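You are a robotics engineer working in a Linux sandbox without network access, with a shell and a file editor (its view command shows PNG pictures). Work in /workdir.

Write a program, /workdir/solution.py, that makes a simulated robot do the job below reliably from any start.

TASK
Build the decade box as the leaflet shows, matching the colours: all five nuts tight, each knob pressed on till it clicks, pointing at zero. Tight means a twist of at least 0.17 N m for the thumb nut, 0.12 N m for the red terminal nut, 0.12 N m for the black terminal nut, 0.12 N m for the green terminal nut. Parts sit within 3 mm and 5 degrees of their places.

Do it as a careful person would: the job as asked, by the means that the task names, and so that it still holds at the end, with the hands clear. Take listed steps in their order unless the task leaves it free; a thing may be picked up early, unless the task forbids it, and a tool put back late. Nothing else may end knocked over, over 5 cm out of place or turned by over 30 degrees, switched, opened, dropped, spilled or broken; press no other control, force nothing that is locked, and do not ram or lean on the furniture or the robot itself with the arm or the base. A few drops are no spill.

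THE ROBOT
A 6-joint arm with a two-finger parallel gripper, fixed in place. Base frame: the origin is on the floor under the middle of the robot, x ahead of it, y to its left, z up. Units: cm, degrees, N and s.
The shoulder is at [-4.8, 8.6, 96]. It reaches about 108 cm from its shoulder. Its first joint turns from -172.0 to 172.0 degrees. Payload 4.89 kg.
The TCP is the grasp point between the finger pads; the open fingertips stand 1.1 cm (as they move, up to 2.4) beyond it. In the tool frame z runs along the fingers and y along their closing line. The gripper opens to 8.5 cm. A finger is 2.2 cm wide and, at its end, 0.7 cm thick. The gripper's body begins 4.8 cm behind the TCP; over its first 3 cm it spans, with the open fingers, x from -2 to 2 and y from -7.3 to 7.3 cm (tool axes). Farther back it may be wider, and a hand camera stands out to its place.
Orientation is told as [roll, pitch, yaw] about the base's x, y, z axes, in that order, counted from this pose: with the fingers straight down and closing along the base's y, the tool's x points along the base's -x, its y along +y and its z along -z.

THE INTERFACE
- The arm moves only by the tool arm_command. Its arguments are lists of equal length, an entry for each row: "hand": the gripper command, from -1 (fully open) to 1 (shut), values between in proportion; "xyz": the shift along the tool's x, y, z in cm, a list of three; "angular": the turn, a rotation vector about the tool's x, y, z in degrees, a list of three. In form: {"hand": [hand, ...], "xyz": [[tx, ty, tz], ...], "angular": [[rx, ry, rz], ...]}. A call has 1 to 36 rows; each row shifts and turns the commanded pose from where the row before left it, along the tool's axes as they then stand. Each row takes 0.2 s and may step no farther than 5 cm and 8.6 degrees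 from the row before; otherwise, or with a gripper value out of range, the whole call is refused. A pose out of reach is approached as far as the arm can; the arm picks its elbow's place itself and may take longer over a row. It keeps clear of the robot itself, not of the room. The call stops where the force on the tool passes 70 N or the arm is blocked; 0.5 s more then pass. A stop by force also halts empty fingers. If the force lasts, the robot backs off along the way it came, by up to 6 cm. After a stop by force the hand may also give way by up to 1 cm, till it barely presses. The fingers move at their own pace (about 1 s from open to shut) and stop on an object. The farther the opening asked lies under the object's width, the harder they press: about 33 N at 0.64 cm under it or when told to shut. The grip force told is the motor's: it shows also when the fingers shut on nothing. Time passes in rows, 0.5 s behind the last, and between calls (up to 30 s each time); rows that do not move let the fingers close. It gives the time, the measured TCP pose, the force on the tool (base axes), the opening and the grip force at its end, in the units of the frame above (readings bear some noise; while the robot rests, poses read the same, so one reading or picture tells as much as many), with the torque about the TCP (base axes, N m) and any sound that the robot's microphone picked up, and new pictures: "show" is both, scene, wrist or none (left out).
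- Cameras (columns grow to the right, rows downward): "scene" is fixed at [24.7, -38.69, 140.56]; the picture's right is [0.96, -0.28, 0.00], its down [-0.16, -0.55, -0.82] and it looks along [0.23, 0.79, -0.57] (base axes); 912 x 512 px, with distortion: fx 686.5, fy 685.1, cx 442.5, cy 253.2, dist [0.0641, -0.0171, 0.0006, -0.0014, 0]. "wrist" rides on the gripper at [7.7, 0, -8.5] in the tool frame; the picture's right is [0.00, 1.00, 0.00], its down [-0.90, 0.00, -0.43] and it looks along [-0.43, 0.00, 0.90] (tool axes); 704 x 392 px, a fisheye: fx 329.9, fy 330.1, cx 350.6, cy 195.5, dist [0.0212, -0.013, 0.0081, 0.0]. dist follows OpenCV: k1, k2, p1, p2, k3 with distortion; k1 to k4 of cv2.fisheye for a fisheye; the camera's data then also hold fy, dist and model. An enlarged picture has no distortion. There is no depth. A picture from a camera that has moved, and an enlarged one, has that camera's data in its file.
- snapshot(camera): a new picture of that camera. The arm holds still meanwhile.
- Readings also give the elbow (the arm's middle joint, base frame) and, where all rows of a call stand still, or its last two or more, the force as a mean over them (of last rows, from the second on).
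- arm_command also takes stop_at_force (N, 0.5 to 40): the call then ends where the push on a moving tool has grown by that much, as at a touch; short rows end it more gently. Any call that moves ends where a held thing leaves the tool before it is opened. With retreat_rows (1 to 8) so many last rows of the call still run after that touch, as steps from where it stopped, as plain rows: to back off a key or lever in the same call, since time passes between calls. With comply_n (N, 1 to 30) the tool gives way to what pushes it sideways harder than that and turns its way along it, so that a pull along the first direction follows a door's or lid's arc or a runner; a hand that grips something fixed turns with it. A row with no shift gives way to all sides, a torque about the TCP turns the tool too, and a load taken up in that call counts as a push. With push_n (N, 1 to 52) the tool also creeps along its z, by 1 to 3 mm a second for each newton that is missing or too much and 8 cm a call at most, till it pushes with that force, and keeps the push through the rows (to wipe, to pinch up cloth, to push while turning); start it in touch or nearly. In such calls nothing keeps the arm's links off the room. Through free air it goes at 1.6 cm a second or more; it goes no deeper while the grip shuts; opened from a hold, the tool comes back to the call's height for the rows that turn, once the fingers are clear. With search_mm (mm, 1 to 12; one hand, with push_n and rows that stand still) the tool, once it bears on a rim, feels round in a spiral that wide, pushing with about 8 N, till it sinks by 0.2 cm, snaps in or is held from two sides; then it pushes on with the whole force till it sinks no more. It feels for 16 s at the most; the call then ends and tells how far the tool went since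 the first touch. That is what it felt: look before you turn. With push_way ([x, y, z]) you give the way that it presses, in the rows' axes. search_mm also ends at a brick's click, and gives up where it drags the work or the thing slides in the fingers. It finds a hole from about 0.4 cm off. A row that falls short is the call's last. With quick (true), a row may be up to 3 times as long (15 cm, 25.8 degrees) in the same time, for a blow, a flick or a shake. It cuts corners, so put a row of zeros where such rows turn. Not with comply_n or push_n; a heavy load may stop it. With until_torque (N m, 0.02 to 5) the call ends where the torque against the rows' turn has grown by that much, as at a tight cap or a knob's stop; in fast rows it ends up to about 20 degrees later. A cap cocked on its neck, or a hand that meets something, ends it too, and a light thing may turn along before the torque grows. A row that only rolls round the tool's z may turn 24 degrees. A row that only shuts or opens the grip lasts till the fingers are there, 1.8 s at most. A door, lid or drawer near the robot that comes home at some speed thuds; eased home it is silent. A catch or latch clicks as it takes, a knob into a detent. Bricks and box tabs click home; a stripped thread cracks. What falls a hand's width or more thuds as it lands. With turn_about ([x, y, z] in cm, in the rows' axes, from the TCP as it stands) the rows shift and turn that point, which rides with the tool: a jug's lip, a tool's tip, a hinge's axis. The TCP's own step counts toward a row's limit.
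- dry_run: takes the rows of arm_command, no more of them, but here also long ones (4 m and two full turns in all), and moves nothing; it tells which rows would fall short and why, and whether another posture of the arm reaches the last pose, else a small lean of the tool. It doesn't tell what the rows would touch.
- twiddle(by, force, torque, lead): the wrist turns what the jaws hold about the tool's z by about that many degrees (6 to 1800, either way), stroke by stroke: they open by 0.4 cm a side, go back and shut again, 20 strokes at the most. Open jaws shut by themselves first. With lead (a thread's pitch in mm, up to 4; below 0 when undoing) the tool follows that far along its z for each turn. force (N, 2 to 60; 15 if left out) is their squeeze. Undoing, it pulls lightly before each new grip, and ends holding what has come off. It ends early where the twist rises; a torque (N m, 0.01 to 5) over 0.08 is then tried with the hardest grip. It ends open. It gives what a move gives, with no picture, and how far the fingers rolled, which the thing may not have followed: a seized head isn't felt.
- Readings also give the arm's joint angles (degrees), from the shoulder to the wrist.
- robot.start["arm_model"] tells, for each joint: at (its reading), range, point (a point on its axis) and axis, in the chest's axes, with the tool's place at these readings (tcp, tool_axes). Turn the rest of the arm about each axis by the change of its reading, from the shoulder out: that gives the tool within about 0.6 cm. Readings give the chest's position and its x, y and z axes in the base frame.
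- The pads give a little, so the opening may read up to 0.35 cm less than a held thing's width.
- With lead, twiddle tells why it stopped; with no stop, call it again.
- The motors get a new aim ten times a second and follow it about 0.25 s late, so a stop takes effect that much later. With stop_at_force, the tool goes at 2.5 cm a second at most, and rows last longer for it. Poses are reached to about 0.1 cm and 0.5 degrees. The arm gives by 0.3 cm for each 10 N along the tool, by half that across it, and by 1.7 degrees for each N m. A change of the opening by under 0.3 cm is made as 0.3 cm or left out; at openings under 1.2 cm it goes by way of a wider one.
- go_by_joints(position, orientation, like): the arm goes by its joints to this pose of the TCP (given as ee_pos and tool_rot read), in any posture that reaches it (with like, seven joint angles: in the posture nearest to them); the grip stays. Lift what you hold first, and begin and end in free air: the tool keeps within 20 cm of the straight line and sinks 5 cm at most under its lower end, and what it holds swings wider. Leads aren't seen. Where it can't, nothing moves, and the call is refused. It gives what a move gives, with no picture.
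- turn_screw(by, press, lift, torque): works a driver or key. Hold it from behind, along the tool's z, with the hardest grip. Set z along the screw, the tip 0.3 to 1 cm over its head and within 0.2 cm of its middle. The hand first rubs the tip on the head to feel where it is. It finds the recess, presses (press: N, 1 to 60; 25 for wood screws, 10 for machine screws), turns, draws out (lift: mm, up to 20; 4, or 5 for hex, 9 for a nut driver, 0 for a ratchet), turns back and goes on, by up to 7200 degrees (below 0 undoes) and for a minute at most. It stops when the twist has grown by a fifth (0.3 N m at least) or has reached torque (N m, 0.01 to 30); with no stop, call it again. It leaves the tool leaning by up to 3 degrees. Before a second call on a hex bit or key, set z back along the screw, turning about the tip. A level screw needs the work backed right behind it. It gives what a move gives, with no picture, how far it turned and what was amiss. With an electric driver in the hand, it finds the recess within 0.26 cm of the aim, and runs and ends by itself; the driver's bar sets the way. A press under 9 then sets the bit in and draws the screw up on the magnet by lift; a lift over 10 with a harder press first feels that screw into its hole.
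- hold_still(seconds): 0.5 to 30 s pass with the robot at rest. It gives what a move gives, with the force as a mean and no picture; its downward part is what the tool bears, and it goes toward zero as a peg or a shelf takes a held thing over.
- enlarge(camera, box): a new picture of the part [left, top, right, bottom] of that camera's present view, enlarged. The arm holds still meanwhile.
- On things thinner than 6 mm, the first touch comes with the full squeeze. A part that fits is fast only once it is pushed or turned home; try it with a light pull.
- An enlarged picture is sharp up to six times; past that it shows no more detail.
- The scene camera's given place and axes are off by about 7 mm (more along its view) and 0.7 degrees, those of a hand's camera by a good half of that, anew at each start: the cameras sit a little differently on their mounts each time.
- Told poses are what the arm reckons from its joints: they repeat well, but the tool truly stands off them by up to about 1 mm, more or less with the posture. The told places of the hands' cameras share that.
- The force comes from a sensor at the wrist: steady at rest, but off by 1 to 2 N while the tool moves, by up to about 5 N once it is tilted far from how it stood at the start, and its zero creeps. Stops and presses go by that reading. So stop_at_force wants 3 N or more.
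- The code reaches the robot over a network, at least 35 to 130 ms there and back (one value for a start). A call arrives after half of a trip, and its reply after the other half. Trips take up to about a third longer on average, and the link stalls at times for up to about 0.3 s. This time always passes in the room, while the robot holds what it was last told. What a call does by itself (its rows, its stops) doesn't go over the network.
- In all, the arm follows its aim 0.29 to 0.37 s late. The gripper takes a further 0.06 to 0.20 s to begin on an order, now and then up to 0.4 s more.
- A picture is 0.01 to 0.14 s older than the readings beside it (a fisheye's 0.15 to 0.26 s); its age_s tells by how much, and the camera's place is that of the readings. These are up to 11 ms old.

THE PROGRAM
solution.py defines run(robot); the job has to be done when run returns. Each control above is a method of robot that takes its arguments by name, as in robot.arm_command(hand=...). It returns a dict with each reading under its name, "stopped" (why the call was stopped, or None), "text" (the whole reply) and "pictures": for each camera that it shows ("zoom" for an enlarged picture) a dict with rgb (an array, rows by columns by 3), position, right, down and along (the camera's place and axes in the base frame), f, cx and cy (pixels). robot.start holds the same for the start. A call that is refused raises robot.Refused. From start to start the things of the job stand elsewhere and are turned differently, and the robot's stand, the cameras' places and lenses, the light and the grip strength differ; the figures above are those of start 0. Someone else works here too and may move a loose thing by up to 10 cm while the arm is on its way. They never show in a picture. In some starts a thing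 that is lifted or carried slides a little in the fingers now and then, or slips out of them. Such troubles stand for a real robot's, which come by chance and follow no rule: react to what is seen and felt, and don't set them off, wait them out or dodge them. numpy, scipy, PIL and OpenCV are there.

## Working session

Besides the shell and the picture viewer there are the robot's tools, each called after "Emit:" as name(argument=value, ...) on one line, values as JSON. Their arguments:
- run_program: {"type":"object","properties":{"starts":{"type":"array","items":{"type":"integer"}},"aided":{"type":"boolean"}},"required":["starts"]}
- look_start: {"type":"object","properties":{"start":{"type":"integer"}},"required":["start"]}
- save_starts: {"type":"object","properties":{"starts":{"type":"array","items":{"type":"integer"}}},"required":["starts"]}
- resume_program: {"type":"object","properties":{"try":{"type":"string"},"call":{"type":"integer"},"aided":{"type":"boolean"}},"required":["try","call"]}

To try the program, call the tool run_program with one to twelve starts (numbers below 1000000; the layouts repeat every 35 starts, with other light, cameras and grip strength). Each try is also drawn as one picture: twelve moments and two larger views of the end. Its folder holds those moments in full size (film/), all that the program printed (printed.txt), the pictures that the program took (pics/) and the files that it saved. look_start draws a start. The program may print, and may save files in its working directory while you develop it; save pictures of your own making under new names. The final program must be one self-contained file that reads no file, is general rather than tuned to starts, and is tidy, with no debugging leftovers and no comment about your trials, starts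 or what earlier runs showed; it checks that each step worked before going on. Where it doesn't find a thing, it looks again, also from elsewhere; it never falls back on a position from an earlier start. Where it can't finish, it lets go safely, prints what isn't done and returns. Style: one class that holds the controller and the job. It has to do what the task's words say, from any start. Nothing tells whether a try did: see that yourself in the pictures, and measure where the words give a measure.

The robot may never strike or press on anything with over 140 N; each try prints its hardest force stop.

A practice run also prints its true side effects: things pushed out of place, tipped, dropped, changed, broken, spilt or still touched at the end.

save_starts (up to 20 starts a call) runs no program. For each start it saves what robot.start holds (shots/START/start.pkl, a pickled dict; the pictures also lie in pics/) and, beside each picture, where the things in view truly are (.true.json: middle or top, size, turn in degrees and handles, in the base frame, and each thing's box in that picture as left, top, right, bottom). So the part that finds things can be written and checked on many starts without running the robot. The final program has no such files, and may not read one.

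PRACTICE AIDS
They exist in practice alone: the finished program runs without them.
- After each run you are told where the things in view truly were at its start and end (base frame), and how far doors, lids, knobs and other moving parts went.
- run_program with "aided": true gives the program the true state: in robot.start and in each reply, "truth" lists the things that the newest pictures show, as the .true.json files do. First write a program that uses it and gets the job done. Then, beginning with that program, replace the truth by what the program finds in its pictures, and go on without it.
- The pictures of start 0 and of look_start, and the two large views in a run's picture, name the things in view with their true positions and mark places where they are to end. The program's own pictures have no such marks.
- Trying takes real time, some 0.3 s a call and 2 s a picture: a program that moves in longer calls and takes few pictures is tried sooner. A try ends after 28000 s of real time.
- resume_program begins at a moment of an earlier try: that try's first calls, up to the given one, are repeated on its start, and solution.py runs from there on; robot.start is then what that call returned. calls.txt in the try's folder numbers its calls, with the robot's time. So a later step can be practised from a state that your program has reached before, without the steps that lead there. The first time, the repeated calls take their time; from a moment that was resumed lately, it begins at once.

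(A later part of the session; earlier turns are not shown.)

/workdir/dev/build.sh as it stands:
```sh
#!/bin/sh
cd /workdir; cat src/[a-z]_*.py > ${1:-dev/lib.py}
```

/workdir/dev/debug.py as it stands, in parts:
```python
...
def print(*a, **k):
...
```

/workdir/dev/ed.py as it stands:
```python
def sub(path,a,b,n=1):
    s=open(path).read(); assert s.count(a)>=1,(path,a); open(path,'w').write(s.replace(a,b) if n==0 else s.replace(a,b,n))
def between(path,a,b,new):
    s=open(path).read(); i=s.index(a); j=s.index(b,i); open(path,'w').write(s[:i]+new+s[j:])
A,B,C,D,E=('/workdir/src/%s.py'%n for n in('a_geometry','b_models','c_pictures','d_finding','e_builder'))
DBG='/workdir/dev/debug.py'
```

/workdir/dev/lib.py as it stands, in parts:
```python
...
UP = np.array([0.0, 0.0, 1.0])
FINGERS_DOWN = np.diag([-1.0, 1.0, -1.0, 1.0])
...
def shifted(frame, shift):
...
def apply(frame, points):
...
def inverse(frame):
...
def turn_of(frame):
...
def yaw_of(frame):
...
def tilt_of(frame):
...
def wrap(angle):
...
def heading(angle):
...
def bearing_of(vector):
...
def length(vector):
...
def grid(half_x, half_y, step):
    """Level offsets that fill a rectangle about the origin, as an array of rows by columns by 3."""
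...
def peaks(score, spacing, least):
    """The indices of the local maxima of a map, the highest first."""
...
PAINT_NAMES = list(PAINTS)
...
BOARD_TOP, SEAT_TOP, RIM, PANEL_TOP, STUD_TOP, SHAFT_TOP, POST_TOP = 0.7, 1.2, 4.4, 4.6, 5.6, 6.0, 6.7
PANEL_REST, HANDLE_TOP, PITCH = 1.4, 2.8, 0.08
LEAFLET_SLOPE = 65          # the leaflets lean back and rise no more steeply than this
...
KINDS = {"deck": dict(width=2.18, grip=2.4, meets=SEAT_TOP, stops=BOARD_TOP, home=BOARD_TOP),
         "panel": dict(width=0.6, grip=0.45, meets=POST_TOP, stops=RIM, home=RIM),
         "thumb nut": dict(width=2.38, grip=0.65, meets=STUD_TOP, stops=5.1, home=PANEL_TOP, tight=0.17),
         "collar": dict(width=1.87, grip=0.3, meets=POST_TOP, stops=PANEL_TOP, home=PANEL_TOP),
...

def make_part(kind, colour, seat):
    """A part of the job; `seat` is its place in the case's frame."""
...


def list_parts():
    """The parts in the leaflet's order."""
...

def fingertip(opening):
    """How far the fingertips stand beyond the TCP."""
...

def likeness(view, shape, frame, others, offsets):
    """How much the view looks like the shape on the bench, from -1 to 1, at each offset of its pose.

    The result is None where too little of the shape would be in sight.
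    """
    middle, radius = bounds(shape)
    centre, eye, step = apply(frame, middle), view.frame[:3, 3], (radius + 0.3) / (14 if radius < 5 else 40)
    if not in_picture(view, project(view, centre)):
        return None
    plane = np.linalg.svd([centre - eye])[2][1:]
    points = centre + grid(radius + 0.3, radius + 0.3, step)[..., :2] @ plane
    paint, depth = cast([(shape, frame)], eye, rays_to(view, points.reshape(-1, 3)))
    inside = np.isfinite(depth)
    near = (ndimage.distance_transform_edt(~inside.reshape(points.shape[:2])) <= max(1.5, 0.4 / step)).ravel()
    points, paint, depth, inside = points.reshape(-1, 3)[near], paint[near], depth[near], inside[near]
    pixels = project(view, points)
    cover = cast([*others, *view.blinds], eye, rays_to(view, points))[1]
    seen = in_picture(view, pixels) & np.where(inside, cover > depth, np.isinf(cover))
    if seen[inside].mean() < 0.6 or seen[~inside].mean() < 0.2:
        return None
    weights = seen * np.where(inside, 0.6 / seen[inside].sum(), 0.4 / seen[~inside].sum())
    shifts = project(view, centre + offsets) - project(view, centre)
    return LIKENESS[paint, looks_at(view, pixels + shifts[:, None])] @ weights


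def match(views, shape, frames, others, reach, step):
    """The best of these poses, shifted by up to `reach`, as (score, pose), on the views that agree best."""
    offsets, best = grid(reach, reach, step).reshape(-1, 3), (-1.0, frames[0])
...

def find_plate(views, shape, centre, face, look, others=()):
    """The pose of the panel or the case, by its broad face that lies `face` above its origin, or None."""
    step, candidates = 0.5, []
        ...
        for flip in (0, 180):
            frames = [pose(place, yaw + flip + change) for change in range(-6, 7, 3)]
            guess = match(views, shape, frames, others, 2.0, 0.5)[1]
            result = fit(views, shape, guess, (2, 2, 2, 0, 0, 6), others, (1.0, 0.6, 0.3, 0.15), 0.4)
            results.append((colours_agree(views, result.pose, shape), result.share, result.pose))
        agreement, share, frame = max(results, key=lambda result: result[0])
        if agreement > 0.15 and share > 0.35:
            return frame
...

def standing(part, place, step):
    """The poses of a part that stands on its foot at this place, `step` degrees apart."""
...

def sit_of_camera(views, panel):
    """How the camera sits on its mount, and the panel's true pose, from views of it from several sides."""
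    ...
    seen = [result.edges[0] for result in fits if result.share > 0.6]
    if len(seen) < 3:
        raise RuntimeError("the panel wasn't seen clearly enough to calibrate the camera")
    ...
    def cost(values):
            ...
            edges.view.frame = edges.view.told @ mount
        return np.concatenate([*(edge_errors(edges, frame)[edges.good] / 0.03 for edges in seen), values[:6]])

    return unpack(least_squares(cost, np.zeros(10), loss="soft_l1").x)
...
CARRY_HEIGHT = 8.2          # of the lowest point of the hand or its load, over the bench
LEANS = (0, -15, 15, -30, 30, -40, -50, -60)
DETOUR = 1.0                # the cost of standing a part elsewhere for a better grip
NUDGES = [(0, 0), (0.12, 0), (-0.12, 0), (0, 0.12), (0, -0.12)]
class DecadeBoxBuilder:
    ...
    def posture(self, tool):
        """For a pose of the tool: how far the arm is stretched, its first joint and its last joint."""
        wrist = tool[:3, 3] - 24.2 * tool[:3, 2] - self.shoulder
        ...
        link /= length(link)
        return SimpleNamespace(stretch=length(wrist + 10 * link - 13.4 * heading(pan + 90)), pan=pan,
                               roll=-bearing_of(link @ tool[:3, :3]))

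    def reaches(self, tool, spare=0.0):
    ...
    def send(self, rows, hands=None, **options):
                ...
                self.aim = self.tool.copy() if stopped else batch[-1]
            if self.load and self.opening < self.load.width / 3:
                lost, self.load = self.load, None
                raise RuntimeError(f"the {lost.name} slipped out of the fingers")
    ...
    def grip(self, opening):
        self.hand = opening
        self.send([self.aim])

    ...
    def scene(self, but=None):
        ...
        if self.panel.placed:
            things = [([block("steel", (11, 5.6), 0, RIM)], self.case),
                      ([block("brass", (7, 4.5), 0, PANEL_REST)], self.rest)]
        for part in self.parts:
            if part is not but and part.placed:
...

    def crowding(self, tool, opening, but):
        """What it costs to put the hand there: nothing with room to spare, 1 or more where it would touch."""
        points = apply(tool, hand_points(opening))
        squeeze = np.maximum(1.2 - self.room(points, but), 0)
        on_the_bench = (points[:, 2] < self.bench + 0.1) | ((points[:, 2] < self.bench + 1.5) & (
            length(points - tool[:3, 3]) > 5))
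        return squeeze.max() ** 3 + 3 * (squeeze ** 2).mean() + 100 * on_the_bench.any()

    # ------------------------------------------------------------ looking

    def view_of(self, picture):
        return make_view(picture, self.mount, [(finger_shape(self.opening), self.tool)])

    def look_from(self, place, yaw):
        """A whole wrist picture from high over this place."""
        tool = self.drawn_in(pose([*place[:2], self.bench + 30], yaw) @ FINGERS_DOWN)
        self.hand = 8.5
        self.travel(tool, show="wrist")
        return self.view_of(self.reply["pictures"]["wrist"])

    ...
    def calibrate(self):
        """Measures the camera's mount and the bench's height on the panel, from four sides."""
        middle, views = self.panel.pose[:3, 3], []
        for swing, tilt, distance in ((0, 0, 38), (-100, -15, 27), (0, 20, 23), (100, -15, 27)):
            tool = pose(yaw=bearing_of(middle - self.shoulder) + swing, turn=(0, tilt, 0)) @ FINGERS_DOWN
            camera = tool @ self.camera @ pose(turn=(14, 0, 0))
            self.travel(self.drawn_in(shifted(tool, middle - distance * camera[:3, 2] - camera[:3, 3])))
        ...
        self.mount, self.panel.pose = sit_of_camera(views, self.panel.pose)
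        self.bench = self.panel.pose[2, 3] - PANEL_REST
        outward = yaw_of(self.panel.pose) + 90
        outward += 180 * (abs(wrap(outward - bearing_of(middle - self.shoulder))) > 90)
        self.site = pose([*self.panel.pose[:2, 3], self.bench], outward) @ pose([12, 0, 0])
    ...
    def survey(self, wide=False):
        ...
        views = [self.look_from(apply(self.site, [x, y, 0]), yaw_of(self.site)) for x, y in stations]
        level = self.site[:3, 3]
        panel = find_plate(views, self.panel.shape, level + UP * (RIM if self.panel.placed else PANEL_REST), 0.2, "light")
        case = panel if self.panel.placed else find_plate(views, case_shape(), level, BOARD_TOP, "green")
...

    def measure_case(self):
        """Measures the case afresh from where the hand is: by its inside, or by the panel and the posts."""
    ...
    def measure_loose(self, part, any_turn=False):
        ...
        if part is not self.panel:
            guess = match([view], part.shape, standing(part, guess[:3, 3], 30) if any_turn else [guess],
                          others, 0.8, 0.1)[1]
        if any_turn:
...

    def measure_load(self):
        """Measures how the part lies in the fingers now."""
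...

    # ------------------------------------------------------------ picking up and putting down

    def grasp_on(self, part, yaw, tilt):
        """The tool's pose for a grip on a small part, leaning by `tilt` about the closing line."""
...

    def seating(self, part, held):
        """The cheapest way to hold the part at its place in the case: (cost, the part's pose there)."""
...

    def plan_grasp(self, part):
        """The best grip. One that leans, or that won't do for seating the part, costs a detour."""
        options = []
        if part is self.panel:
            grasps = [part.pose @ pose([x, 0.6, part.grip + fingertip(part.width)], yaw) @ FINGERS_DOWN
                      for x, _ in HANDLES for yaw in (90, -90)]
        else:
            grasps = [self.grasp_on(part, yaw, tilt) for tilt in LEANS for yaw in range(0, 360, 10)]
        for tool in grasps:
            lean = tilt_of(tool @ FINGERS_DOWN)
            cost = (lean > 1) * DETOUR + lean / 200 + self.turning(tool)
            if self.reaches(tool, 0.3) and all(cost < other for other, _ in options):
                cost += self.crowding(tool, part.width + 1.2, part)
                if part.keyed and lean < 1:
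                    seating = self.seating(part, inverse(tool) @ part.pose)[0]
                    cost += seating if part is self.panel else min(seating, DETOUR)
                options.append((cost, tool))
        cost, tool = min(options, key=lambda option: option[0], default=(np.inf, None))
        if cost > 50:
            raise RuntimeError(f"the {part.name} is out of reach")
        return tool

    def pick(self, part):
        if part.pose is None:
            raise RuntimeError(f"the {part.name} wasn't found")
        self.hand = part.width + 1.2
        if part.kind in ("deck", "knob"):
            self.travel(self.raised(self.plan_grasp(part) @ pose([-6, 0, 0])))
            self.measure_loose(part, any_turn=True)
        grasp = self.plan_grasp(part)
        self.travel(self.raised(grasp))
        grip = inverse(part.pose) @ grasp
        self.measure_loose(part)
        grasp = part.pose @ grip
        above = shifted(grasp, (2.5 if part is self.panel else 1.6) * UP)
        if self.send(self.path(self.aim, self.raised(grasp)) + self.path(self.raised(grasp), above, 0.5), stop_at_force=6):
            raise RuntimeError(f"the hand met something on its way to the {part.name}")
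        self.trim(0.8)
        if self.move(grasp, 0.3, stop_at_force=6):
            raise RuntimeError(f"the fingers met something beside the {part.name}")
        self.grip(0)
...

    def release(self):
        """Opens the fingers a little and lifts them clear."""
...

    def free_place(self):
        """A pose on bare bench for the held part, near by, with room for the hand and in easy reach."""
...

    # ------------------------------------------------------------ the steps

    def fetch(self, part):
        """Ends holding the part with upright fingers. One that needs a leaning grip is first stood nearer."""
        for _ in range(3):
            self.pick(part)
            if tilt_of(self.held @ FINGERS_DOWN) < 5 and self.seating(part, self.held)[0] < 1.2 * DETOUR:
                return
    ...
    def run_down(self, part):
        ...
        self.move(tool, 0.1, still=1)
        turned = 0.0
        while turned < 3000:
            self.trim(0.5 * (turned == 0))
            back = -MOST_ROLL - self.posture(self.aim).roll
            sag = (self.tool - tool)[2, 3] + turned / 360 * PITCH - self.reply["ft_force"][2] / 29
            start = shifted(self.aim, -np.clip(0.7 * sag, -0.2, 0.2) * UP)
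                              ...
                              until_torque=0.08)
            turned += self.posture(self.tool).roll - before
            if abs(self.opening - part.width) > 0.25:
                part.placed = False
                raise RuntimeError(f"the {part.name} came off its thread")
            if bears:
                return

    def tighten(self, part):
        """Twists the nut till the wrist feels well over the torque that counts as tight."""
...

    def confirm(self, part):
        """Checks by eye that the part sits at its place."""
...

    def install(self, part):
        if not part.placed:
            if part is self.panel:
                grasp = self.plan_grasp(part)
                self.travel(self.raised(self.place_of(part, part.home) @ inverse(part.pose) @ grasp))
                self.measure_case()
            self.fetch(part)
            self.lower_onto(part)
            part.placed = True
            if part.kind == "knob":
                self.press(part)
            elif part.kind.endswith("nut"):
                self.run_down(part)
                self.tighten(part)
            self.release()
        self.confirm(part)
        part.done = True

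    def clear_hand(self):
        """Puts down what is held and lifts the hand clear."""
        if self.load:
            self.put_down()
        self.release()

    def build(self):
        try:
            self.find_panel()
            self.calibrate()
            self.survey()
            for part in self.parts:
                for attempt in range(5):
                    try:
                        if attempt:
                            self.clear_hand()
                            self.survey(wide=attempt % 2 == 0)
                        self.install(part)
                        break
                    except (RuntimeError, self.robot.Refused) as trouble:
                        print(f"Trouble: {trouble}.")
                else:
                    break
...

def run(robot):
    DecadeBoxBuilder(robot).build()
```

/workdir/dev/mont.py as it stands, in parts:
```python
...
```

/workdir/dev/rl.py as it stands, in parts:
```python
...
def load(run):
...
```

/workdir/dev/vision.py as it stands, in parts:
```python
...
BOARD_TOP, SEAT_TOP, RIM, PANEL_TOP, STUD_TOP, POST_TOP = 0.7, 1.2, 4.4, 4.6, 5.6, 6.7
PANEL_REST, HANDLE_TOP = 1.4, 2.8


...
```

View /tmp/a.png

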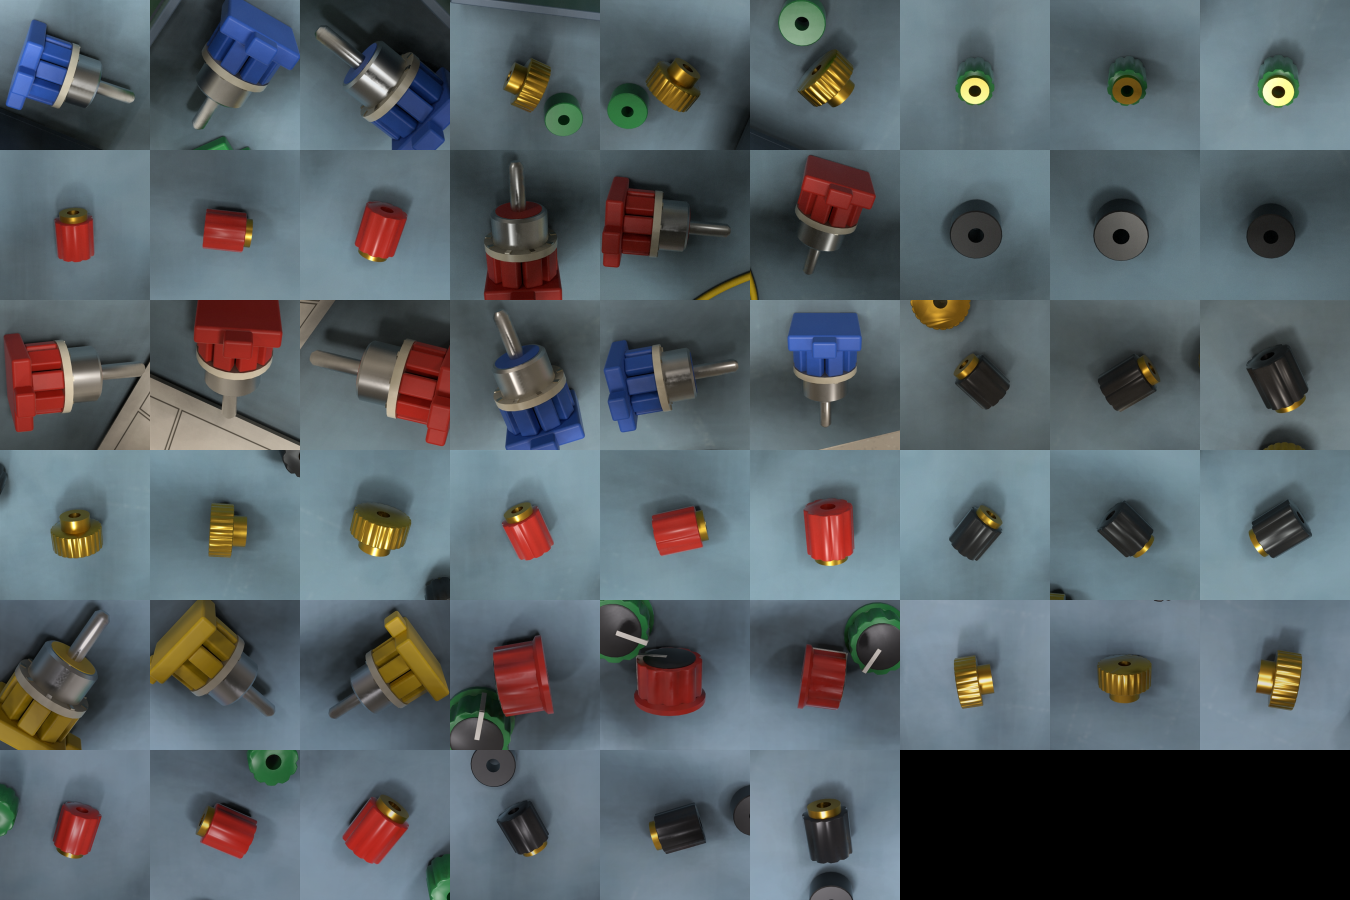

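```bash
cd /workdir && cat > dev/_a.py <<'EOF'
from rl import *
rows=[]
for run in('018_start1','018_start4','018_start19'):
    L=load(run); idx=[i for i,e in enumerate(L) if e.tag=='survey' and e.st.parts[4][2]]
    ims=[]
    for i in (idx[0],idx[5],idx[4]):
        e=L[i]; v=view(e); P=apply(e.st.rest,grid(13,8,0.06)); im=sample(e.pic['rgb'][...,::-1].copy(),project(v,P)).transpose(1,0,2).copy()
        for x in range(-12,13,2): cv2.line(im,(int((x+13)/.06),0),(int((x+13)/.06),8 if x else 20),(0,0,255),1)
        for y in range(-8,9,2): cv2.line(im,(0,int((y+8)/.06)),(8 if y else 20,int((y+8)/.06)),(0,0,255),1)
        ims.append(im)
    rows.append(np.hstack(ims))
cv2.imwrite('/tmp/a.png',np.vstack(rows))
EOF
python3 dev/_a.py
```

```text
(no output)
```

View /tmp/a.png

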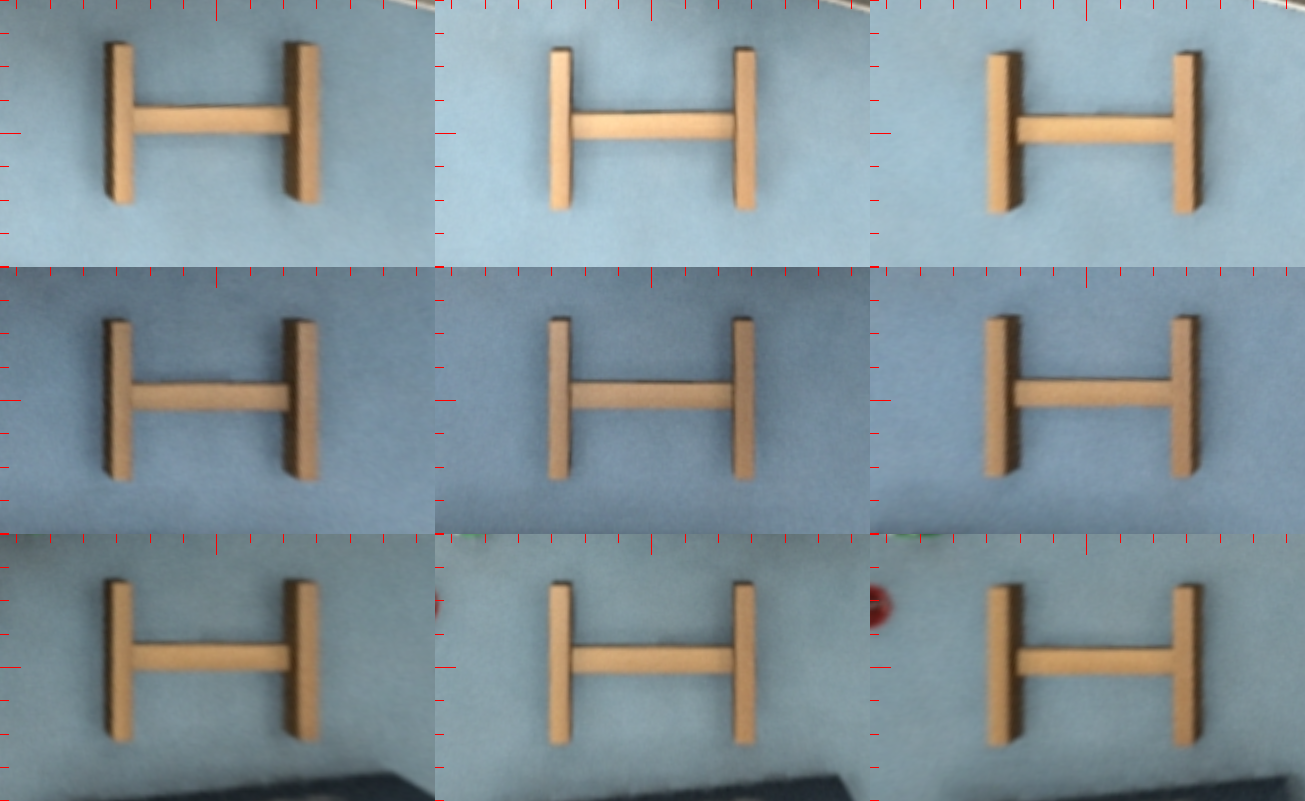

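```bash
cd /workdir && cp -r src dev/src_018 && cat > dev/_e.py <<'EOF'
from ed import *
# ---------------- models
between(B,'def make_part(','def list_parts(','''def ways_to_rest(kind, shape):
    """How a part can rest over the origin: on its foot first, then on its side, top along x, or upside down."""
    if kind == "panel":
        return [pose([0, 0, height], turn=(tilt, 0, 0)) for height in (0, 2, 4) for tilt in (0, -12, 12, -24, 24)]
    ways = {"deck": [(92, 0), (92, 180), (92, 270), (112, 90)], "collar": [(90, 0)]}.get(kind, [(90, 0), (180, 0)])
    rests = [np.eye(4)]
    for tilt, spin in ways:
        frame = pose(turn=(0, tilt, 0)) @ pose(yaw=spin)
        rests.append(shifted(frame, -footing(shape, frame)))
    return rests


def footing(shape, frame):
    """The point under a shape's middle at the level of its lowest edge."""
    edges = apply(frame, outline(shape, UP, 0.3)[0])
    return np.array([*apply(frame, bounds(shape)[0] * UP)[:2], edges[:, 2].min()])


def make_part(kind, colour, seat):
    """A part of the job; `seat` is its place in the case's frame."""
    shape = part_shape(kind, colour)
    return SimpleNamespace(
        kind=kind, name=f"{colour} {kind}", seat=seat, shape=shape, rests=ways_to_rest(kind, shape),
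        look={"brass": "yellow", "black": "dark"}.get(colour, colour), keyed=kind in ("deck", "panel", "knob"),
        pose=None,              # while it is loose
        upset=False,            # it may have fallen over, or onto something
        not_at=[],              # places where it was looked for in vain
        blocked=[],             # grips that the hand couldn't get to
        turned=0.0,             # how far a nut has been run down
        placed=False, fastened=False, done=False, **KINDS[kind])


''')
sub(B,'def fingertip(','''def rest_shape():
    """The wooden H that the panel lies on at first, in the panel's frame."""
    strips = [block("brass", (0.6, 4.8), -PANEL_REST, 0, (x, -0.35)) for x in (-5.5, 5.5)]
    return [*strips, block("brass", (4.9, 0.8), -PANEL_REST, -0.9, (0, -0.35))]


def fingertip(''')
sub(B,'PANEL_REST, HANDLE_TOP, PITCH = 1.4, 2.8, 0.08','PANEL_REST, HANDLE_TOP = 1.4, 2.8\nPITCH, THREAD = 0.08, 2160  # a nut\'s lead for each turn, and the degrees that it takes to run it down')
# ---------------- finding
between(D,'def likeness(','def match(','''def likeness(view, shape, frame, others, offsets):
    """How much the view looks like the shape among the others, from -1 to 1, at each offset of its pose.

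    The result is None where too little of the shape would be in sight.
    """
    middle, radius = bounds(shape)
    centre, eye, step = apply(frame, middle), view.frame[:3, 3], (radius + 0.3) / (14 if radius < 5 else 40)
    if not in_picture(view, project(view, centre)):
        return None
    plane = np.linalg.svd([centre - eye])[2][1:]
    points = centre + grid(radius + 0.3, radius + 0.3, step)[..., :2] @ plane
    paint, depth = cast([(shape, frame)], eye, rays_to(view, points.reshape(-1, 3)))
    inside = np.isfinite(depth)
    near = (ndimage.distance_transform_edt(~inside.reshape(points.shape[:2])) <= max(1.5, 0.4 / step)).ravel()
    points, paint, depth, inside = points.reshape(-1, 3)[near], paint[near], depth[near], inside[near]
    pixels = project(view, points)
    background, cover = cast([*others, *view.blinds], eye, rays_to(view, points))
    seen = in_picture(view, pixels) & np.where(inside, cover > depth, background != PAINT_NAMES.index("hand"))
    if seen[inside].mean() < 0.6 or seen[~inside].mean() < 0.2:
        return None
    weights = seen * np.where(inside, 0.6 / seen[inside].sum(), 0.4 / seen[~inside].sum())
    shifts = project(view, centre + offsets) - project(view, centre)
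    looks = looks_at(view, pixels[seen] + shifts[:, None])
    return LIKENESS[np.where(inside, paint, background)[seen], looks] @ weights[seen]


''')
sub(D,'''def find_plate(views, shape, centre, face, look, others=()):
    """The pose of the panel or the case, by its broad face that lies `face` above its origin, or None."""''',
'''def find_plate(views, shape, centre, face, look, rests=(np.eye(4),)):
    """The pose of the panel or the case, by its broad face that lies `face` above its origin, or None."""''')
sub(D,'''            frames = [pose(place, yaw + flip + change) for change in range(-6, 7, 3)]
            guess = match(views, shape, frames, others, 2.0, 0.5)[1]
            result = fit(views, shape, guess, (2, 2, 2, 0, 0, 6), others, (1.0, 0.6, 0.3, 0.15), 0.4)
''','''            frames = [pose(place, yaw + flip + change) @ rest for change in range(-6, 7, 3) for rest in rests]
            guess, tilt = match(views, shape, frames, (), 2.0, 0.5)[1], 15 * (len(rests) > 1)
            result = fit(views, shape, guess, (2, 2, 2, tilt, tilt, 6), (), (1.0, 1.0, 0.6, 0.3, 0.15), 0.4)
''')
sub(D,'share > 0.35:','share > 0.28:')
between(D,'def standing(','def sit_of_camera(','''def turned(rest, place, step, keyed):
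    """The poses of a part that rests in this way at this place, `step` degrees apart where that matters."""
    return [pose(place, yaw) @ rest for yaw in (range(0, 360, step) if keyed or 1 < tilt_of(rest) < 179 else [0])]


def identify(views, part, place, others):
    """How well the part, resting near this place, explains the views: (score up to 1, pose)."""
    frames = turned(part.rests[0], place, 30, part.keyed)[:3]
    if part.upset:
        frames += [frame for rest in part.rests[1:3] for frame in turned(rest, place, 45, False)]
    score, frame = match(views, part.shape, frames, others, 1.2, 0.2)
    if score < 0.42:
        return 0.0, frame
    place, upright = footing(part.shape, frame), tilt_of(frame) < 1
    frames = [frame for rest in (part.rests[:1] if upright else part.rests[1:])
              for frame in turned(rest, place, 15, part.keyed and upright)]
    score, frame = match(views, part.shape, frames, others, 0.2 if upright else 0.6, 0.1)
    slack = (0.5, 0.5, 0, 0, 0, 8 * part.keyed) if upright else (0.5, 0.5, 0.5, 8, 8, 0)
    result = fit(views, part.shape, frame, slack, others, (0.3, 0.2), 0.25)
    return (score + result.share) / 2, result.pose


def find_rest(views, part, place, others):
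    """The best fit among all the ways that the part may lie near this place, from close views."""
    guesses = []
    for rest in part.rests:
        frames = turned(rest, place, 15, part.keyed)
        guesses += [match(views, part.shape, frames[i:i + 3], others, 1.2, 0.15) for i in range(0, len(frames), 3)]
    guesses = sorted(guesses, key=lambda guess: -guess[0])[:12]
    fits = [fit(views, part.shape, frame, (0.8, 0.8, 0.8, 15, 15, 15 * part.keyed), others,
                (0.5, 0.3, 0.15, 0.08, 0.05), 0.15) for _, frame in guesses]
    return max(fits, key=lambda result: result.support)


def find_parts(views, floor, parts, others):
    """Sets the pose of each of these parts, or None where it isn't found.

    `floor` holds the points that a part could rest on. Those off the bench count only for upset parts.
    """
    step = length((floor[1, 0] - floor[0, 0])[:2])
    bare = np.max([shows(view, floor, "bench") for view in views], axis=0).astype(float)
    close, around = (ndimage.uniform_filter(bare, round(size / step)) for size in (1.5, 7))
    on_top, apart = floor[..., 2] > floor[..., 2].min() + 0.1, gaps(others, floor + UP) > 0.7
    in_the_open = around * ((close < 0.75) & (around > 0.3) & apart & ~on_top)
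    for look in {part.look for part in parts}:
        alike, places = [part for part in parts if part.look == look], []
        glossy = ["grey"] if look == "dark" else []
        spots = [shows(view, floor + 0.8 * UP, look, *glossy).astype(float) for view in views]
        spots = [-ndimage.gaussian_laplace(spot, 0.9 / step) * (0.9 / step) ** 2 for spot in spots]
        votes = np.sort(spots, axis=0)[-4:].mean(axis=0)
        cells = peaks(votes * in_the_open, round(3 / step), 0.06)[:14]
        if any(part.upset for part in alike):
            cells += peaks(votes * (on_top & apart), round(3 / step), 0.06)[:5]
        for cell in cells:
            taken = [footing(part.shape, frame) for found in places for part, (score, frame) in zip(alike, found)
                     if score > 0.55]
            if all(length(floor[cell] - place) > 1.8 for place in taken):
                places.append([identify(views, part, floor[cell], others) if part.upset or not on_top[cell]
                               else (0.0, np.eye(4)) for part in alike])
        scores = np.array([[score for score, _ in found] for found in places]).reshape(-1, len(alike))
        for column, part in enumerate(alike):
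            part.pose = None
            for row, found in enumerate(places):
                scores[row, column] -= 0.1 * sum(length(found[column][1][:3, 3] - at) < 1 for at in part.not_at)
        for row, column in zip(*linear_sum_assignment(np.maximum(scores - 0.4, 0), maximize=True)):
            if scores[row, column] > 0.4:
                alike[column].pose = places[row][column][1]


''')
sub(D,'''        return np.concatenate([*(edge_errors(edges, frame)[edges.good] / 0.03 for edges in seen), values[:6]])
''','''        errors = [(edge_errors(edges, frame) / np.maximum(edges.scale, 0.03))[edges.good] for edges in seen]
        return np.concatenate([*errors, values[:6]])
''')
sub(D,'if len(seen) < 3:','if len(seen) < 4:')
# ---------------- builder
sub(E,'LEANS = (0, -15, 15, -30, 30, -40, -50, -60)\n','''MOST_LEAN = 50.5            # of the hand; any more, and the wrist comes down to the bench
SLANTS = (0, -15, 15, -30, 30, -40, -50)                # of the fingers against the axis of a part that stands
FALLEN_SLANTS = (45, 65, 90, 115, 135, 160, 180)        # and of one that doesn't
''')
sub(E,'''        return SimpleNamespace(stretch=length(wrist + 10 * link - 13.4 * heading(pan + 90)), pan=pan,
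                               roll=-bearing_of(link @ tool[:3, :3]))
''','''        forearm = wrist + 10 * link - 13.4 * heading(pan + 90)
        return SimpleNamespace(stretch=length(forearm), pan=pan, roll=-bearing_of(link @ tool[:3, :3]),
                               links=self.shoulder + [wrist, wrist + 11.5 * link, forearm, 0.7 * forearm])
''')
sub(E,'"""For a pose of the tool: how far the arm is stretched, its first joint and its last joint."""','"""For a pose of the tool: the arm\'s stretch, its first and last joints, the line of its last links."""')
sub(E,'''            if self.load and self.opening < self.load.width / 3:
''','''            if self.load and (self.opening < self.load.width / 3 or "left the tool" in stopped):
''')
sub(E,'        self.hand = opening\n        self.send([self.aim])','        self.hand = min(opening, 8.5)\n        self.send([self.aim])')
sub(E,'''            things = [([block("steel", (11, 5.6), 0, RIM)], self.case),
                      ([block("brass", (7, 4.5), 0, PANEL_REST)], self.rest)]
''','''            things = [([block("steel", (11, 5.6), 0, RIM)], self.case), (rest_shape(), self.rest)]
''')
between(E,'    def crowding(','    # ------------------------------------------------------------ looking','''    def crowding(self, tool, opening, but):
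        """What it costs to put the hand there: nothing with room to spare, 1 or more where it would touch."""
        links = self.posture(tool).links
        housings = np.linspace(links[:-1], links[1:], 4).reshape(-1, 1, 3) + 4.3 * np.r_[np.eye(3), -np.eye(3)]
        points = np.concatenate([apply(tool, hand_points(opening)), *housings])
        squeeze = np.maximum(1.2 - self.room(points, but), 0)
        lowest = self.bench + np.where(length(points - tool[:3, 3]) > 6, 1.5, 0.1)
        return squeeze.max() ** 3 + 3 * (squeeze ** 2).mean() + 100 * (points[:, 2] < lowest).any()

    def floor(self):
        """The points of the ground, lifted where the case or the panel covers them."""
        floor = self.ground.copy()
        plates = [(self.case, PANEL_TOP)] if self.panel.placed else [(self.case, BOARD_TOP), (self.panel.pose, 0.2)]
        for frame, face in plates:
            covered = (abs(apply(inverse(frame), self.ground)[..., :2]) < (10.8, 5.4)).all(axis=-1)
            floor[covered, 2] = frame[2, 3] + face
        return floor

''')
sub(E,'''        """Measures the camera's mount and the bench's height on the panel, from four sides."""
        middle, views = self.panel.pose[:3, 3], []
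        for swing, tilt, distance in ((0, 0, 38), (-100, -15, 27), (0, 20, 23), (100, -15, 27)):
            tool = pose(yaw=bearing_of(middle - self.shoulder) + swing, turn=(0, tilt, 0)) @ FINGERS_DOWN
''','''        """Measures the camera's mount and the bench's height on the panel, from several sides."""
        middle, way = self.panel.pose[:3, 3], bearing_of(self.panel.pose[:3, 3] - self.shoulder)
        views = [self.look_from(middle - 5 * heading(way) + side * heading(way + 90), way) for side in (22, -22)]
        for swing, tilt, distance in ((0, 0, 38), (-100, -15, 27), (0, 20, 23), (100, -15, 27)):
            tool = pose(yaw=way + swing, turn=(0, tilt, 0)) @ FINGERS_DOWN
''')
sub(E,'''        self.bench = self.panel.pose[2, 3] - PANEL_REST
''','''        self.bench, self.rest = self.panel.pose[2, 3] - PANEL_REST, self.panel.pose
''')
sub(E,'abs(wrap(outward - bearing_of(middle - self.shoulder))) > 90','abs(wrap(outward - way)) > 90')
between(E,'        level = self.site[:3, 3]\n','    def measure_case(','''        self.find_case_and_panel(views)
        loose = [part for part in self.parts if not part.placed and part is not self.panel]
        for part in loose:
            part.pose = None
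        find_parts(views, self.floor(), loose, self.scene())
        inside = ([block("steel", (11, 5.6), 0, RIM)], self.case)
        under = [] if self.panel.placed else [([block("white", (11, 5.6), -PANEL_REST, 0)], self.panel.pose)]
        self.distances, self.bare = map_obstacles(views, self.ground, [inside, *under, *self.scene()])

    def find_case_and_panel(self, views):
        panel, level = self.panel, self.site[:3, 3]
        if panel.placed:
            case = find_plate(views, panel.shape, level + RIM * UP, 0.2, "light")
        else:
            case = find_plate(views, case_shape(), level, BOARD_TOP, "green")
            found = find_plate(views, panel.shape, level + PANEL_REST * UP, 0.2, "light",
                               panel.rests if panel.upset else panel.rests[:1])
            if found is None:
                panel.upset = True
                raise RuntimeError("the panel wasn't found")
            on_its_rest = tilt_of(found) < 2 and abs(found[2, 3] - self.bench - PANEL_REST) < 0.5
            panel.pose = pose([*found[:2, 3], self.bench + PANEL_REST], yaw_of(found)) if on_its_rest else found
        if case is not None:
            self.case = pose([*case[:2, 3], self.bench], yaw_of(case))
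        elif not self.panel_hides_case():
            raise RuntimeError("the case wasn't found")

    def panel_hides_case(self):
        if self.case is None or self.panel.pose is None:
            return False
        return (abs(apply(inverse(self.case), self.panel.pose[:3, 3])[:2]) < (20, 10)).all()

''')
sub(E,'''standing(part, guess[:3, 3], 30) if any_turn else [guess],
                          others, 0.8, 0.1)[1]''','''turned(np.eye(4), guess[:3, 3], 30, True) if any_turn else [guess],
                          others, 0.8, 0.1)[1]''')
between(E,'    def measure_load(','    # ------------------------------------------------------------ picking','''    def inspect(self, part):
        """Finds how a part that may have fallen lies, from close by and from three sides."""
        place, views = footing(part.shape, part.pose), []
        self.hand = 8.5
        for swing in (-100, 0, 100):
            self.travel(self.raised(pose(place, bearing_of(place - self.shoulder) + swing) @ FINGERS_DOWN))
            views.append(self.zoom_on(part.shape, part.pose, 1.8))
        result = find_rest(views, part, place, self.scene(part))
        if result.share < 0.45:
            part.not_at.append(part.pose[:3, 3])
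            raise RuntimeError(f"the {part.name} isn't where it seemed to be")
        part.pose = result.pose
        if tilt_of(part.pose) < 6 and part.pose[2, 3] < self.bench + 0.25:
            part.pose, part.upset = pose([*part.pose[:2, 3], self.bench], yaw_of(part.pose)), False

    def measure_load(self):
        """Measures how the part lies in the fingers now; it may have slid down or swung in them."""
        part, guess, others = self.load, self.tool @ self.held, self.scene(self.load)
        view = self.zoom_on(part.shape, guess, 0.8)
        spacing, large = 0.2 if part is self.panel else 0.07, part.kind in ("deck", "panel")
        twist = 8 * (part.keyed and part.kind != "deck")
        best = fit([view], part.shape, guess, (0.3, 0.3, 0.3 * large, 3 * large, 3 * large, twist),
                   others, (0.15, 0.08, 0.04), spacing)
        needed = best.share + (0.03 if large else 0.12)
        slides = [(0, 0)] + [(depth, swing) for depth in (0, 0.6) for swing in (-10, 10) if best.share < 0.65]
        for depth, swing in slides:
            guess = self.tool @ pose([0, 0, 1.5 + depth], turn=(0, swing, 0)) @ pose([0, 0, -1.5]) @ self.held
            slid = fit([view], part.shape, guess, (1, 1, 1, 10, 10, twist),
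                       others, (0.6, 0.6, 0.3, 0.15, 0.08, 0.04), spacing)
            if slid.share > needed:
                best, needed = slid, slid.share
        if best.share < 0.5:
            raise RuntimeError(f"the {part.name} has shifted in the fingers")
        self.held = inverse(self.tool) @ best.pose

    def seen_at_place(self, part, *heights):
        """The part's pose if it is seen at its place in the case at one of these heights, or else None."""
        self.measure_case()
        view = self.zoom_on(part.shape, self.place_of(part, np.mean(heights)), 1.0)
        for place in (self.place_of(part, height) for height in heights):
            result = fit([view], part.shape, place, (0.3, 0.3, 0.3, 0, 0, 8 * part.keyed), self.scene(part))
            miss = inverse(place) @ result.pose
            if result.share > 0.4 and length(miss[:3, 3]) < 0.3 and abs(yaw_of(miss)) < 5:
                return result.pose
        return None

''')
between(E,'    def grasp_on(','    def seating(','''    def grasps_on(self, part):
        """The ways to grip a part: (the tool's pose, how often it must be put down before it can be seated)."""
        if part is self.panel:
            return [(part.pose @ pose([x, 0.6, part.grip + fingertip(part.width)], yaw) @ FINGERS_DOWN, 0)
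                    for x, _ in HANDLES for yaw in (90, -90)]
        grasps, stands = [], tilt_of(part.pose) < 35
        for slant in SLANTS if stands else [side * slant for slant in FALLEN_SLANTS for side in (-1, 1)]:
            across, along = np.sin(np.radians(abs(slant))), np.cos(np.radians(slant))
            beyond, height = 0.8 * across, part.grip + 1.1 * across
            if not stands and part.kind != "deck":
                beyond = min(beyond, max(0, part.width / 2 - 0.15 - 1.1 * abs(along)))
                height = 0.05 + 1.1 * across if along > 0 else 2 * bounds(part.shape)[0][2] - 0.2 - 1.1 * across
            elif not stands and along < -0.1:
                continue
            tips = pose([np.sign(slant) * beyond, 0, height], turn=(0, -slant, 0))
            detours = np.interp(abs(slant), [0, 1, 50, 51, 140, 141], [0, 1, 1, 1.5, 1.5, 2])
            grasps += [(part.pose @ pose(yaw=spin) @ tips @ FINGERS_DOWN @ pose([0, 0, -fingertip(part.width) + back]),
                        detours - back) for spin in range(0, 360, 10) for back in ([0] if stands else [0, -0.3])]
        return grasps

''')
between(E,'    def plan_grasp(','    def release(','''    def plan_grasp(self, part):
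        """The best grip. One at a slant, or one that won't do for seating the part, costs a detour."""
        best, least = None, 50
        for tool, detours in self.grasps_on(part):
            lean = tilt_of(tool @ FINGERS_DOWN)
            if lean < MOST_LEAN and self.reaches(tool, 0.3):
                cost = detours * DETOUR + lean / 200 + self.turning(tool)
                for failed in (inverse(other) @ tool for other in part.blocked):
                    cost += 1.5 * (length(failed[:3, 3]) < 2 and length(turn_of(failed)) < 25)
                if cost < least:
                    cost += self.crowding(tool, part.width + 1.2, part)
                if cost < least and part.keyed and not detours:
                    seating = self.seating(part, inverse(tool) @ part.pose)[0]
                    cost += seating if part is self.panel else min(seating, DETOUR)
                if cost < least:
                    best, least = tool, cost
        if best is None:
            raise RuntimeError(f"the {part.name} is out of reach")
        return best

    def pick(self, part):
        if part.pose is None:
            raise RuntimeError(f"the {part.name} wasn't found")
        if part.upset and part is not self.panel:
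            self.inspect(part)
        self.hand, steady = part.width + 1.2, part is self.panel or not part.upset
        if steady and part.kind in ("deck", "knob"):
            self.travel(self.raised(self.plan_grasp(part) @ pose([-6, 0, 0])))
            self.measure_loose(part, any_turn=True)
        grasp = self.plan_grasp(part)
        self.travel(self.raised(grasp @ pose([0, 0, -2])))
        if steady:
            grip = inverse(part.pose) @ grasp
            self.measure_loose(part)
            grasp = part.pose @ grip
        self.close_on(part, grasp)

    def close_on(self, part, grasp):
        """Brings the open fingers round the part, from above and at last along their length, and grips."""
        before = grasp @ pose([0, 0, -2.5 if part is self.panel else -2])
        above = self.raised(before)
        if not self.send(self.path(self.aim, above) + self.path(above, before, 0.5), stop_at_force=6):
            self.trim(0.8)
            if self.move(grasp, 0.3, stop_at_force=6):
                self.move(self.tool @ pose([0, 0, -0.1]))
        if length((self.tool - grasp)[:3, 3]) > 0.55:
            part.blocked.append(grasp)
            self.move(self.tool @ pose([0, 0, -1]), 0.5)
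            raise RuntimeError(f"the hand met something on its way to the {part.name}")
        self.grip(0)
        if not -0.25 < self.opening - part.width < 0.35:
            part.blocked.append(grasp)
            raise RuntimeError(f"the fingers didn't close on the {part.name}")
        self.load, self.held = part, inverse(self.tool) @ part.pose
        self.held[1, 3] *= part is self.panel
        part.pose = None

''')
between(E,'    def free_place(','    # ------------------------------------------------------------ the steps','''    def way_to_set_down(self):
        """How the held part is best put down: on its foot if the hand can lean so far, else on its side."""
        def cost(frame):
            lean = tilt_of(frame @ inverse(self.held) @ FINGERS_DOWN)
            return lean + 100 * (tilt_of(frame) > 1) + 100 * (tilt_of(frame) > 100) + 1000 * (lean > MOST_LEAN + 5)

        spins = [0] if self.load.kind == "deck" else range(0, 360, 5)
        return min((rest @ pose(yaw=spin) for rest in self.load.rests for spin in spins), key=cost)

    def crowding_later(self, place, lean):
        """What it will cost to take a part from this place with a hand that leans so far along its x."""
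        tools = [place @ pose([0, 0, 1.2], turn=(0, lean, 0)) @ pose([0, 0, 2.4], yaw) @ FINGERS_DOWN
                 for yaw in range(0, 360, 180 if lean else 45)]
        costs = [self.crowding(tool, 3.7, None) + 3 * (lean > 0 and not self.reaches(tool, 3)) for tool in tools]
        return min(costs) if lean else np.mean(costs)

    def free_place(self):
        """A pose on bare bench for the held part, near by, with room for the hand and in easy reach."""
        here, rest = self.tool @ self.held, self.way_to_set_down()
        step = length(self.ground[1, 0] - self.ground[0, 0])
        room = np.minimum(step * ndimage.distance_transform_edt(self.bare),
                          gaps(self.scene(), self.ground + 0.5 * UP, 6))
        away = length((self.ground - self.shoulder)[..., :2])
        score = 8 * np.minimum(room, 5) - length(self.ground - here[:3, 3]) * 0.5 + 100
        options, lies = [], 1 < tilt_of(rest) < 179
        for cell in peaks(score * (away > 42) * (away < 86), 9, 0)[:10]:
            later = self.crowding_later(pose(self.ground[cell]), 0)
            for place in (pose(self.ground[cell], yaw) for yaw in range(0, 360, 20)):
                tool = shifted(place @ rest @ inverse(self.held), 0.5 * UP)
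                if self.reaches(tool, 1):
                    cost = self.crowding(tool, self.load.width + 0.7, None) + self.turning(tool)
                    cost += self.crowding_later(place, 45) if lies else later
                    options.append((cost - score[cell] / 40, place @ rest))
        if not options:
            raise RuntimeError(f"there is no place for the {self.load.name}")
        return min(options, key=lambda option: option[0])[1]

    def put_down(self):
        """Sets the held part down on the bench, or lays the panel back on its rest."""
        part = self.load
        place = self.rest if part is self.panel else self.free_place()
        tool = place @ inverse(self.held)
        self.travel(self.raised(tool))
        if not self.move(shifted(tool, 1.5 * UP), 0.5, stop_at_force=6):
            self.move(shifted(tool, -UP), 0.15, stop_at_force=3)
        part.pose, part.upset, part.placed, part.turned = place, tilt_of(place) > 1, False, 0.0
        self.release()

''')
sub(E,'''        """Ends holding the part with upright fingers. One that needs a leaning grip is first stood nearer."""
        for _ in range(3):''','''        """Ends holding the part along its axis. One that needs another grip is first stood on a free place."""
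        for _ in range(5):''')
sub(E,'tilt_of(self.held @ FINGERS_DOWN) < 5 and','tilt_of(self.held @ FINGERS_DOWN) < 8 and')
sub(E,'''        turned = 0.0
        while turned < 3000:
            self.trim(0.5 * (turned == 0))
''','''        self.trim(0.5)
        first, stalls = part.turned, 0
        while part.turned < THREAD + 800:
''')
sub(E,'+ turned / 360 * PITCH','+ (part.turned - first) / 360 * PITCH')
sub(E,'            turned += self.posture','            part.turned += self.posture')
sub(E,'''                part.placed = False
                raise RuntimeError(f"the {part.name} came off its thread")
            if bears:
                return
''','''                raise RuntimeError(f"the {part.name} came off its thread")
            stalls = stalls + 1 if bears else 0
            if bears and (part.turned > THREAD - 220 or stalls > 2):
                return
''')
between(E,'    def confirm(','def run(robot)','''    def install(self, part):
        """Puts the part on its place, fastens it, and checks by eye that it sits there."""
        if not part.placed:
            if part is self.panel and not self.panel_hides_case():
                grasp = self.plan_grasp(part)
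                self.travel(self.raised(self.place_of(part, part.home) @ inverse(part.pose) @ grasp))
                self.measure_case()
            self.fetch(part)
            self.lower_onto(part)
            part.placed = True
        if not part.fastened:
            if part.kind == "knob":
                self.press(part)
            elif part.kind.endswith("nut"):
                self.run_down(part)
                self.tighten(part)
            part.fastened = True
        self.release()
        if part is self.panel:
            self.measure_case()
        elif self.seen_at_place(part, part.home) is None:
            raise RuntimeError(f"the {part.name} isn't seen at its place")
        part.done = True

    # ------------------------------------------------------------ after a mishap

    def clear_hand(self):
        """Puts down a loose part that is held, and lifts the hand clear."""
        if self.load and not self.load.placed:
            self.put_down()
        self.release()

    def take_stock(self, part, wide):
        """Finds out where the part is now. One that sits on its place is gripped again to be fastened."""
        self.clear_hand()
        part.upset = True
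        self.survey(wide)
        place = self.place_of(part, part.home)
        if part is self.panel or not (part.placed or part.pose is None or length((part.pose - place)[:2, 3]) < 2):
            return
        above = self.raised(pose(place[:3, 3], bearing_of(place[:3, 3] - self.shoulder)) @ FINGERS_DOWN)
        self.travel(above)
        found = self.seen_at_place(part, part.home, (part.home + part.stops) / 2, part.stops)
        if found is None and part.placed:
            part.placed, part.fastened, part.turned = False, False, 0.0
            self.survey(wide)
        elif found is not None:
            part.placed, part.pose = True, None
            if not part.fastened and part.stops > part.home:
                part.pose, self.hand = found, part.width + 1.2
                grasp = self.plan_grasp(part)
                self.travel(self.raised(grasp))
                self.close_on(part, grasp)

    def make_room(self, part):
        """Moves the nearest loose part away from one that the hand can't get at."""
        def distance(other):
            return length(footing(other.shape, other.pose) - footing(part.shape, part.pose))

        loose = [other for other in self.parts if other.pose is not None and other not in (part, self.panel)]
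        nearest = min(loose, key=distance, default=None)
        if nearest and distance(nearest) < 5:
            nearest.upset = True
            self.pick(nearest)
            self.put_down()
            part.blocked.clear()

    # ------------------------------------------------------------ the job

    def succeeds(self, tries, step, *arguments):
        """Calls the step with the count of its failures so far, till it works or the tries are used up."""
        for failures in range(tries):
            try:
                step(failures, *arguments)
                return True
            except (RuntimeError, self.robot.Refused) as trouble:
                print(f"Trouble: {trouble}.")
        return False

    def get_bearings(self, failures):
        self.find_panel()
        self.calibrate()
        self.survey(wide=failures % 2 == 1)

    def see_to(self, failures, part):
        if failures:
            self.take_stock(part, wide=failures % 3 == 0)
            if len(part.blocked) > 1 and part.pose is not None:
                self.make_room(part)
        self.install(part)

    def withdraw(self, failures):
        if failures < 2:
            self.clear_hand()
        else:
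            self.release()
        self.move(self.raised(self.aim, 16))

    def build(self):
        if self.succeeds(4, self.get_bearings):
            for part in self.parts:
                if not self.succeeds(9, self.see_to, part):
                    break
        self.succeeds(3, self.withdraw)
        missing = [part.name for part in self.parts if not part.done]
        print("Not done: " + ", ".join(missing) + "." if missing else "The decade box is built.")


''')
EOF
cd dev && python3 _e.py && cd .. && dev/build.sh && cat > dev/_a.py <<'EOF'
from rl import *
for s in(1,3,5,6,8):
    run=f'019_start{s}'; L=load(run)
    for i,e in enumerate(L):
        if e.tag.startswith('inspect') and 'panel' not in e.tag and L[i-1].tag!=e.tag:
            c=[t for t in e.truth if t['name']==e.tag[8:]]; t=min(c,key=lambda t:length(np.array(t['centre'][:2])-e.st.tool[:2,3]))
            b=builder(run,e); part=next(p for p in b.parts if all(n in t['name'] for n in p.name.replace('brass','').split()))
            t0=time.time(); place=np.array([*t['centre'][:2],b.bench])+np.r_[np.random.uniform(-.6,.6,2),0]; del RES[:]
            r=find_rest([view(x) for x in L[i:i+3]],part,place,b.scene(None))
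            other=[x for x in RES if x.pose[:3,2]@r.pose[:3,2]<0.7]; o=max(other,key=lambda x:x.support,default=None)
            print(s,i,part.name,t['tilt'],'-> tilt %.0f'%tilt_of(r.pose),apply(r.pose,bounds(part.shape)[0])-t['centre'],'share %.2f sup %d'%(r.share,r.support),'rank',[x is r for x in RES].index(True),o and 'other %.2f %d'%(o.share,o.support),'%.1fs'%(time.time()-t0))
EOF
python3 dev/_a.py
```

```text
1 13 yellow deck 0 -> tilt 0 [-0.036 -0.03  -0.121] share 0.85 sup 361 rank 0 other 0.29 -182 3.2s
1 18 blue deck 92 -> tilt 90 [ 0.05  -0.39  -0.317] share 0.63 sup 103 rank 9 other 0.15 -285 3.8s
1 23 red knob 0 -> tilt 0 [ 0.054 -0.    -0.038] share 0.92 sup 322 rank 0 other 0.34 -93 2.4s
1 27 brass thumb nut 90 -> tilt 90 [-0.025 -0.012 -0.013] share 0.72 sup 121 rank 6 other 0.36 -79 1.7s
1 31 green collar 0 -> tilt 1 [-0.029 -0.04  -0.083] share 0.89 sup 164 rank 0 other 0.30 -73 1.5s
1 35 green terminal nut 180 -> tilt 179 [-0.02  -0.005 -0.035] share 0.71 sup 166 rank 0 other 0.50 -2 1.6s
1 39 red terminal nut 90 -> tilt 90 [-0.045 -0.006  0.001] share 0.86 sup 235 rank 2 other 0.50 0 1.5s
3 13 red deck 92 -> tilt 91 [ 0.082 -0.136  0.062] share 0.49 sup -12 rank 1 None 2.9sTraceback (most recent call last):
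  File "/workdir/dev/_a.py", line 11, in <module>
    print(s,i,part.name,t['tilt'],'-> tilt %.0f'%tilt_of(r.pose),apply(r.pose,bounds(part.shape)[0])-t['centre'],'share %.2f sup %d'%(r.share,r.support),'rank',[x is r for x in RES].index(True),o and 'other %.2f %d'%(o.share,o.support),'%.1fs'%(time.time()-t0))
                                                                                                                 ~~~~~~~~~~~~~~~~~~~^~~~~~~~~~~~~~~~~~~~
OverflowError: cannot convert float infinity to integer
```

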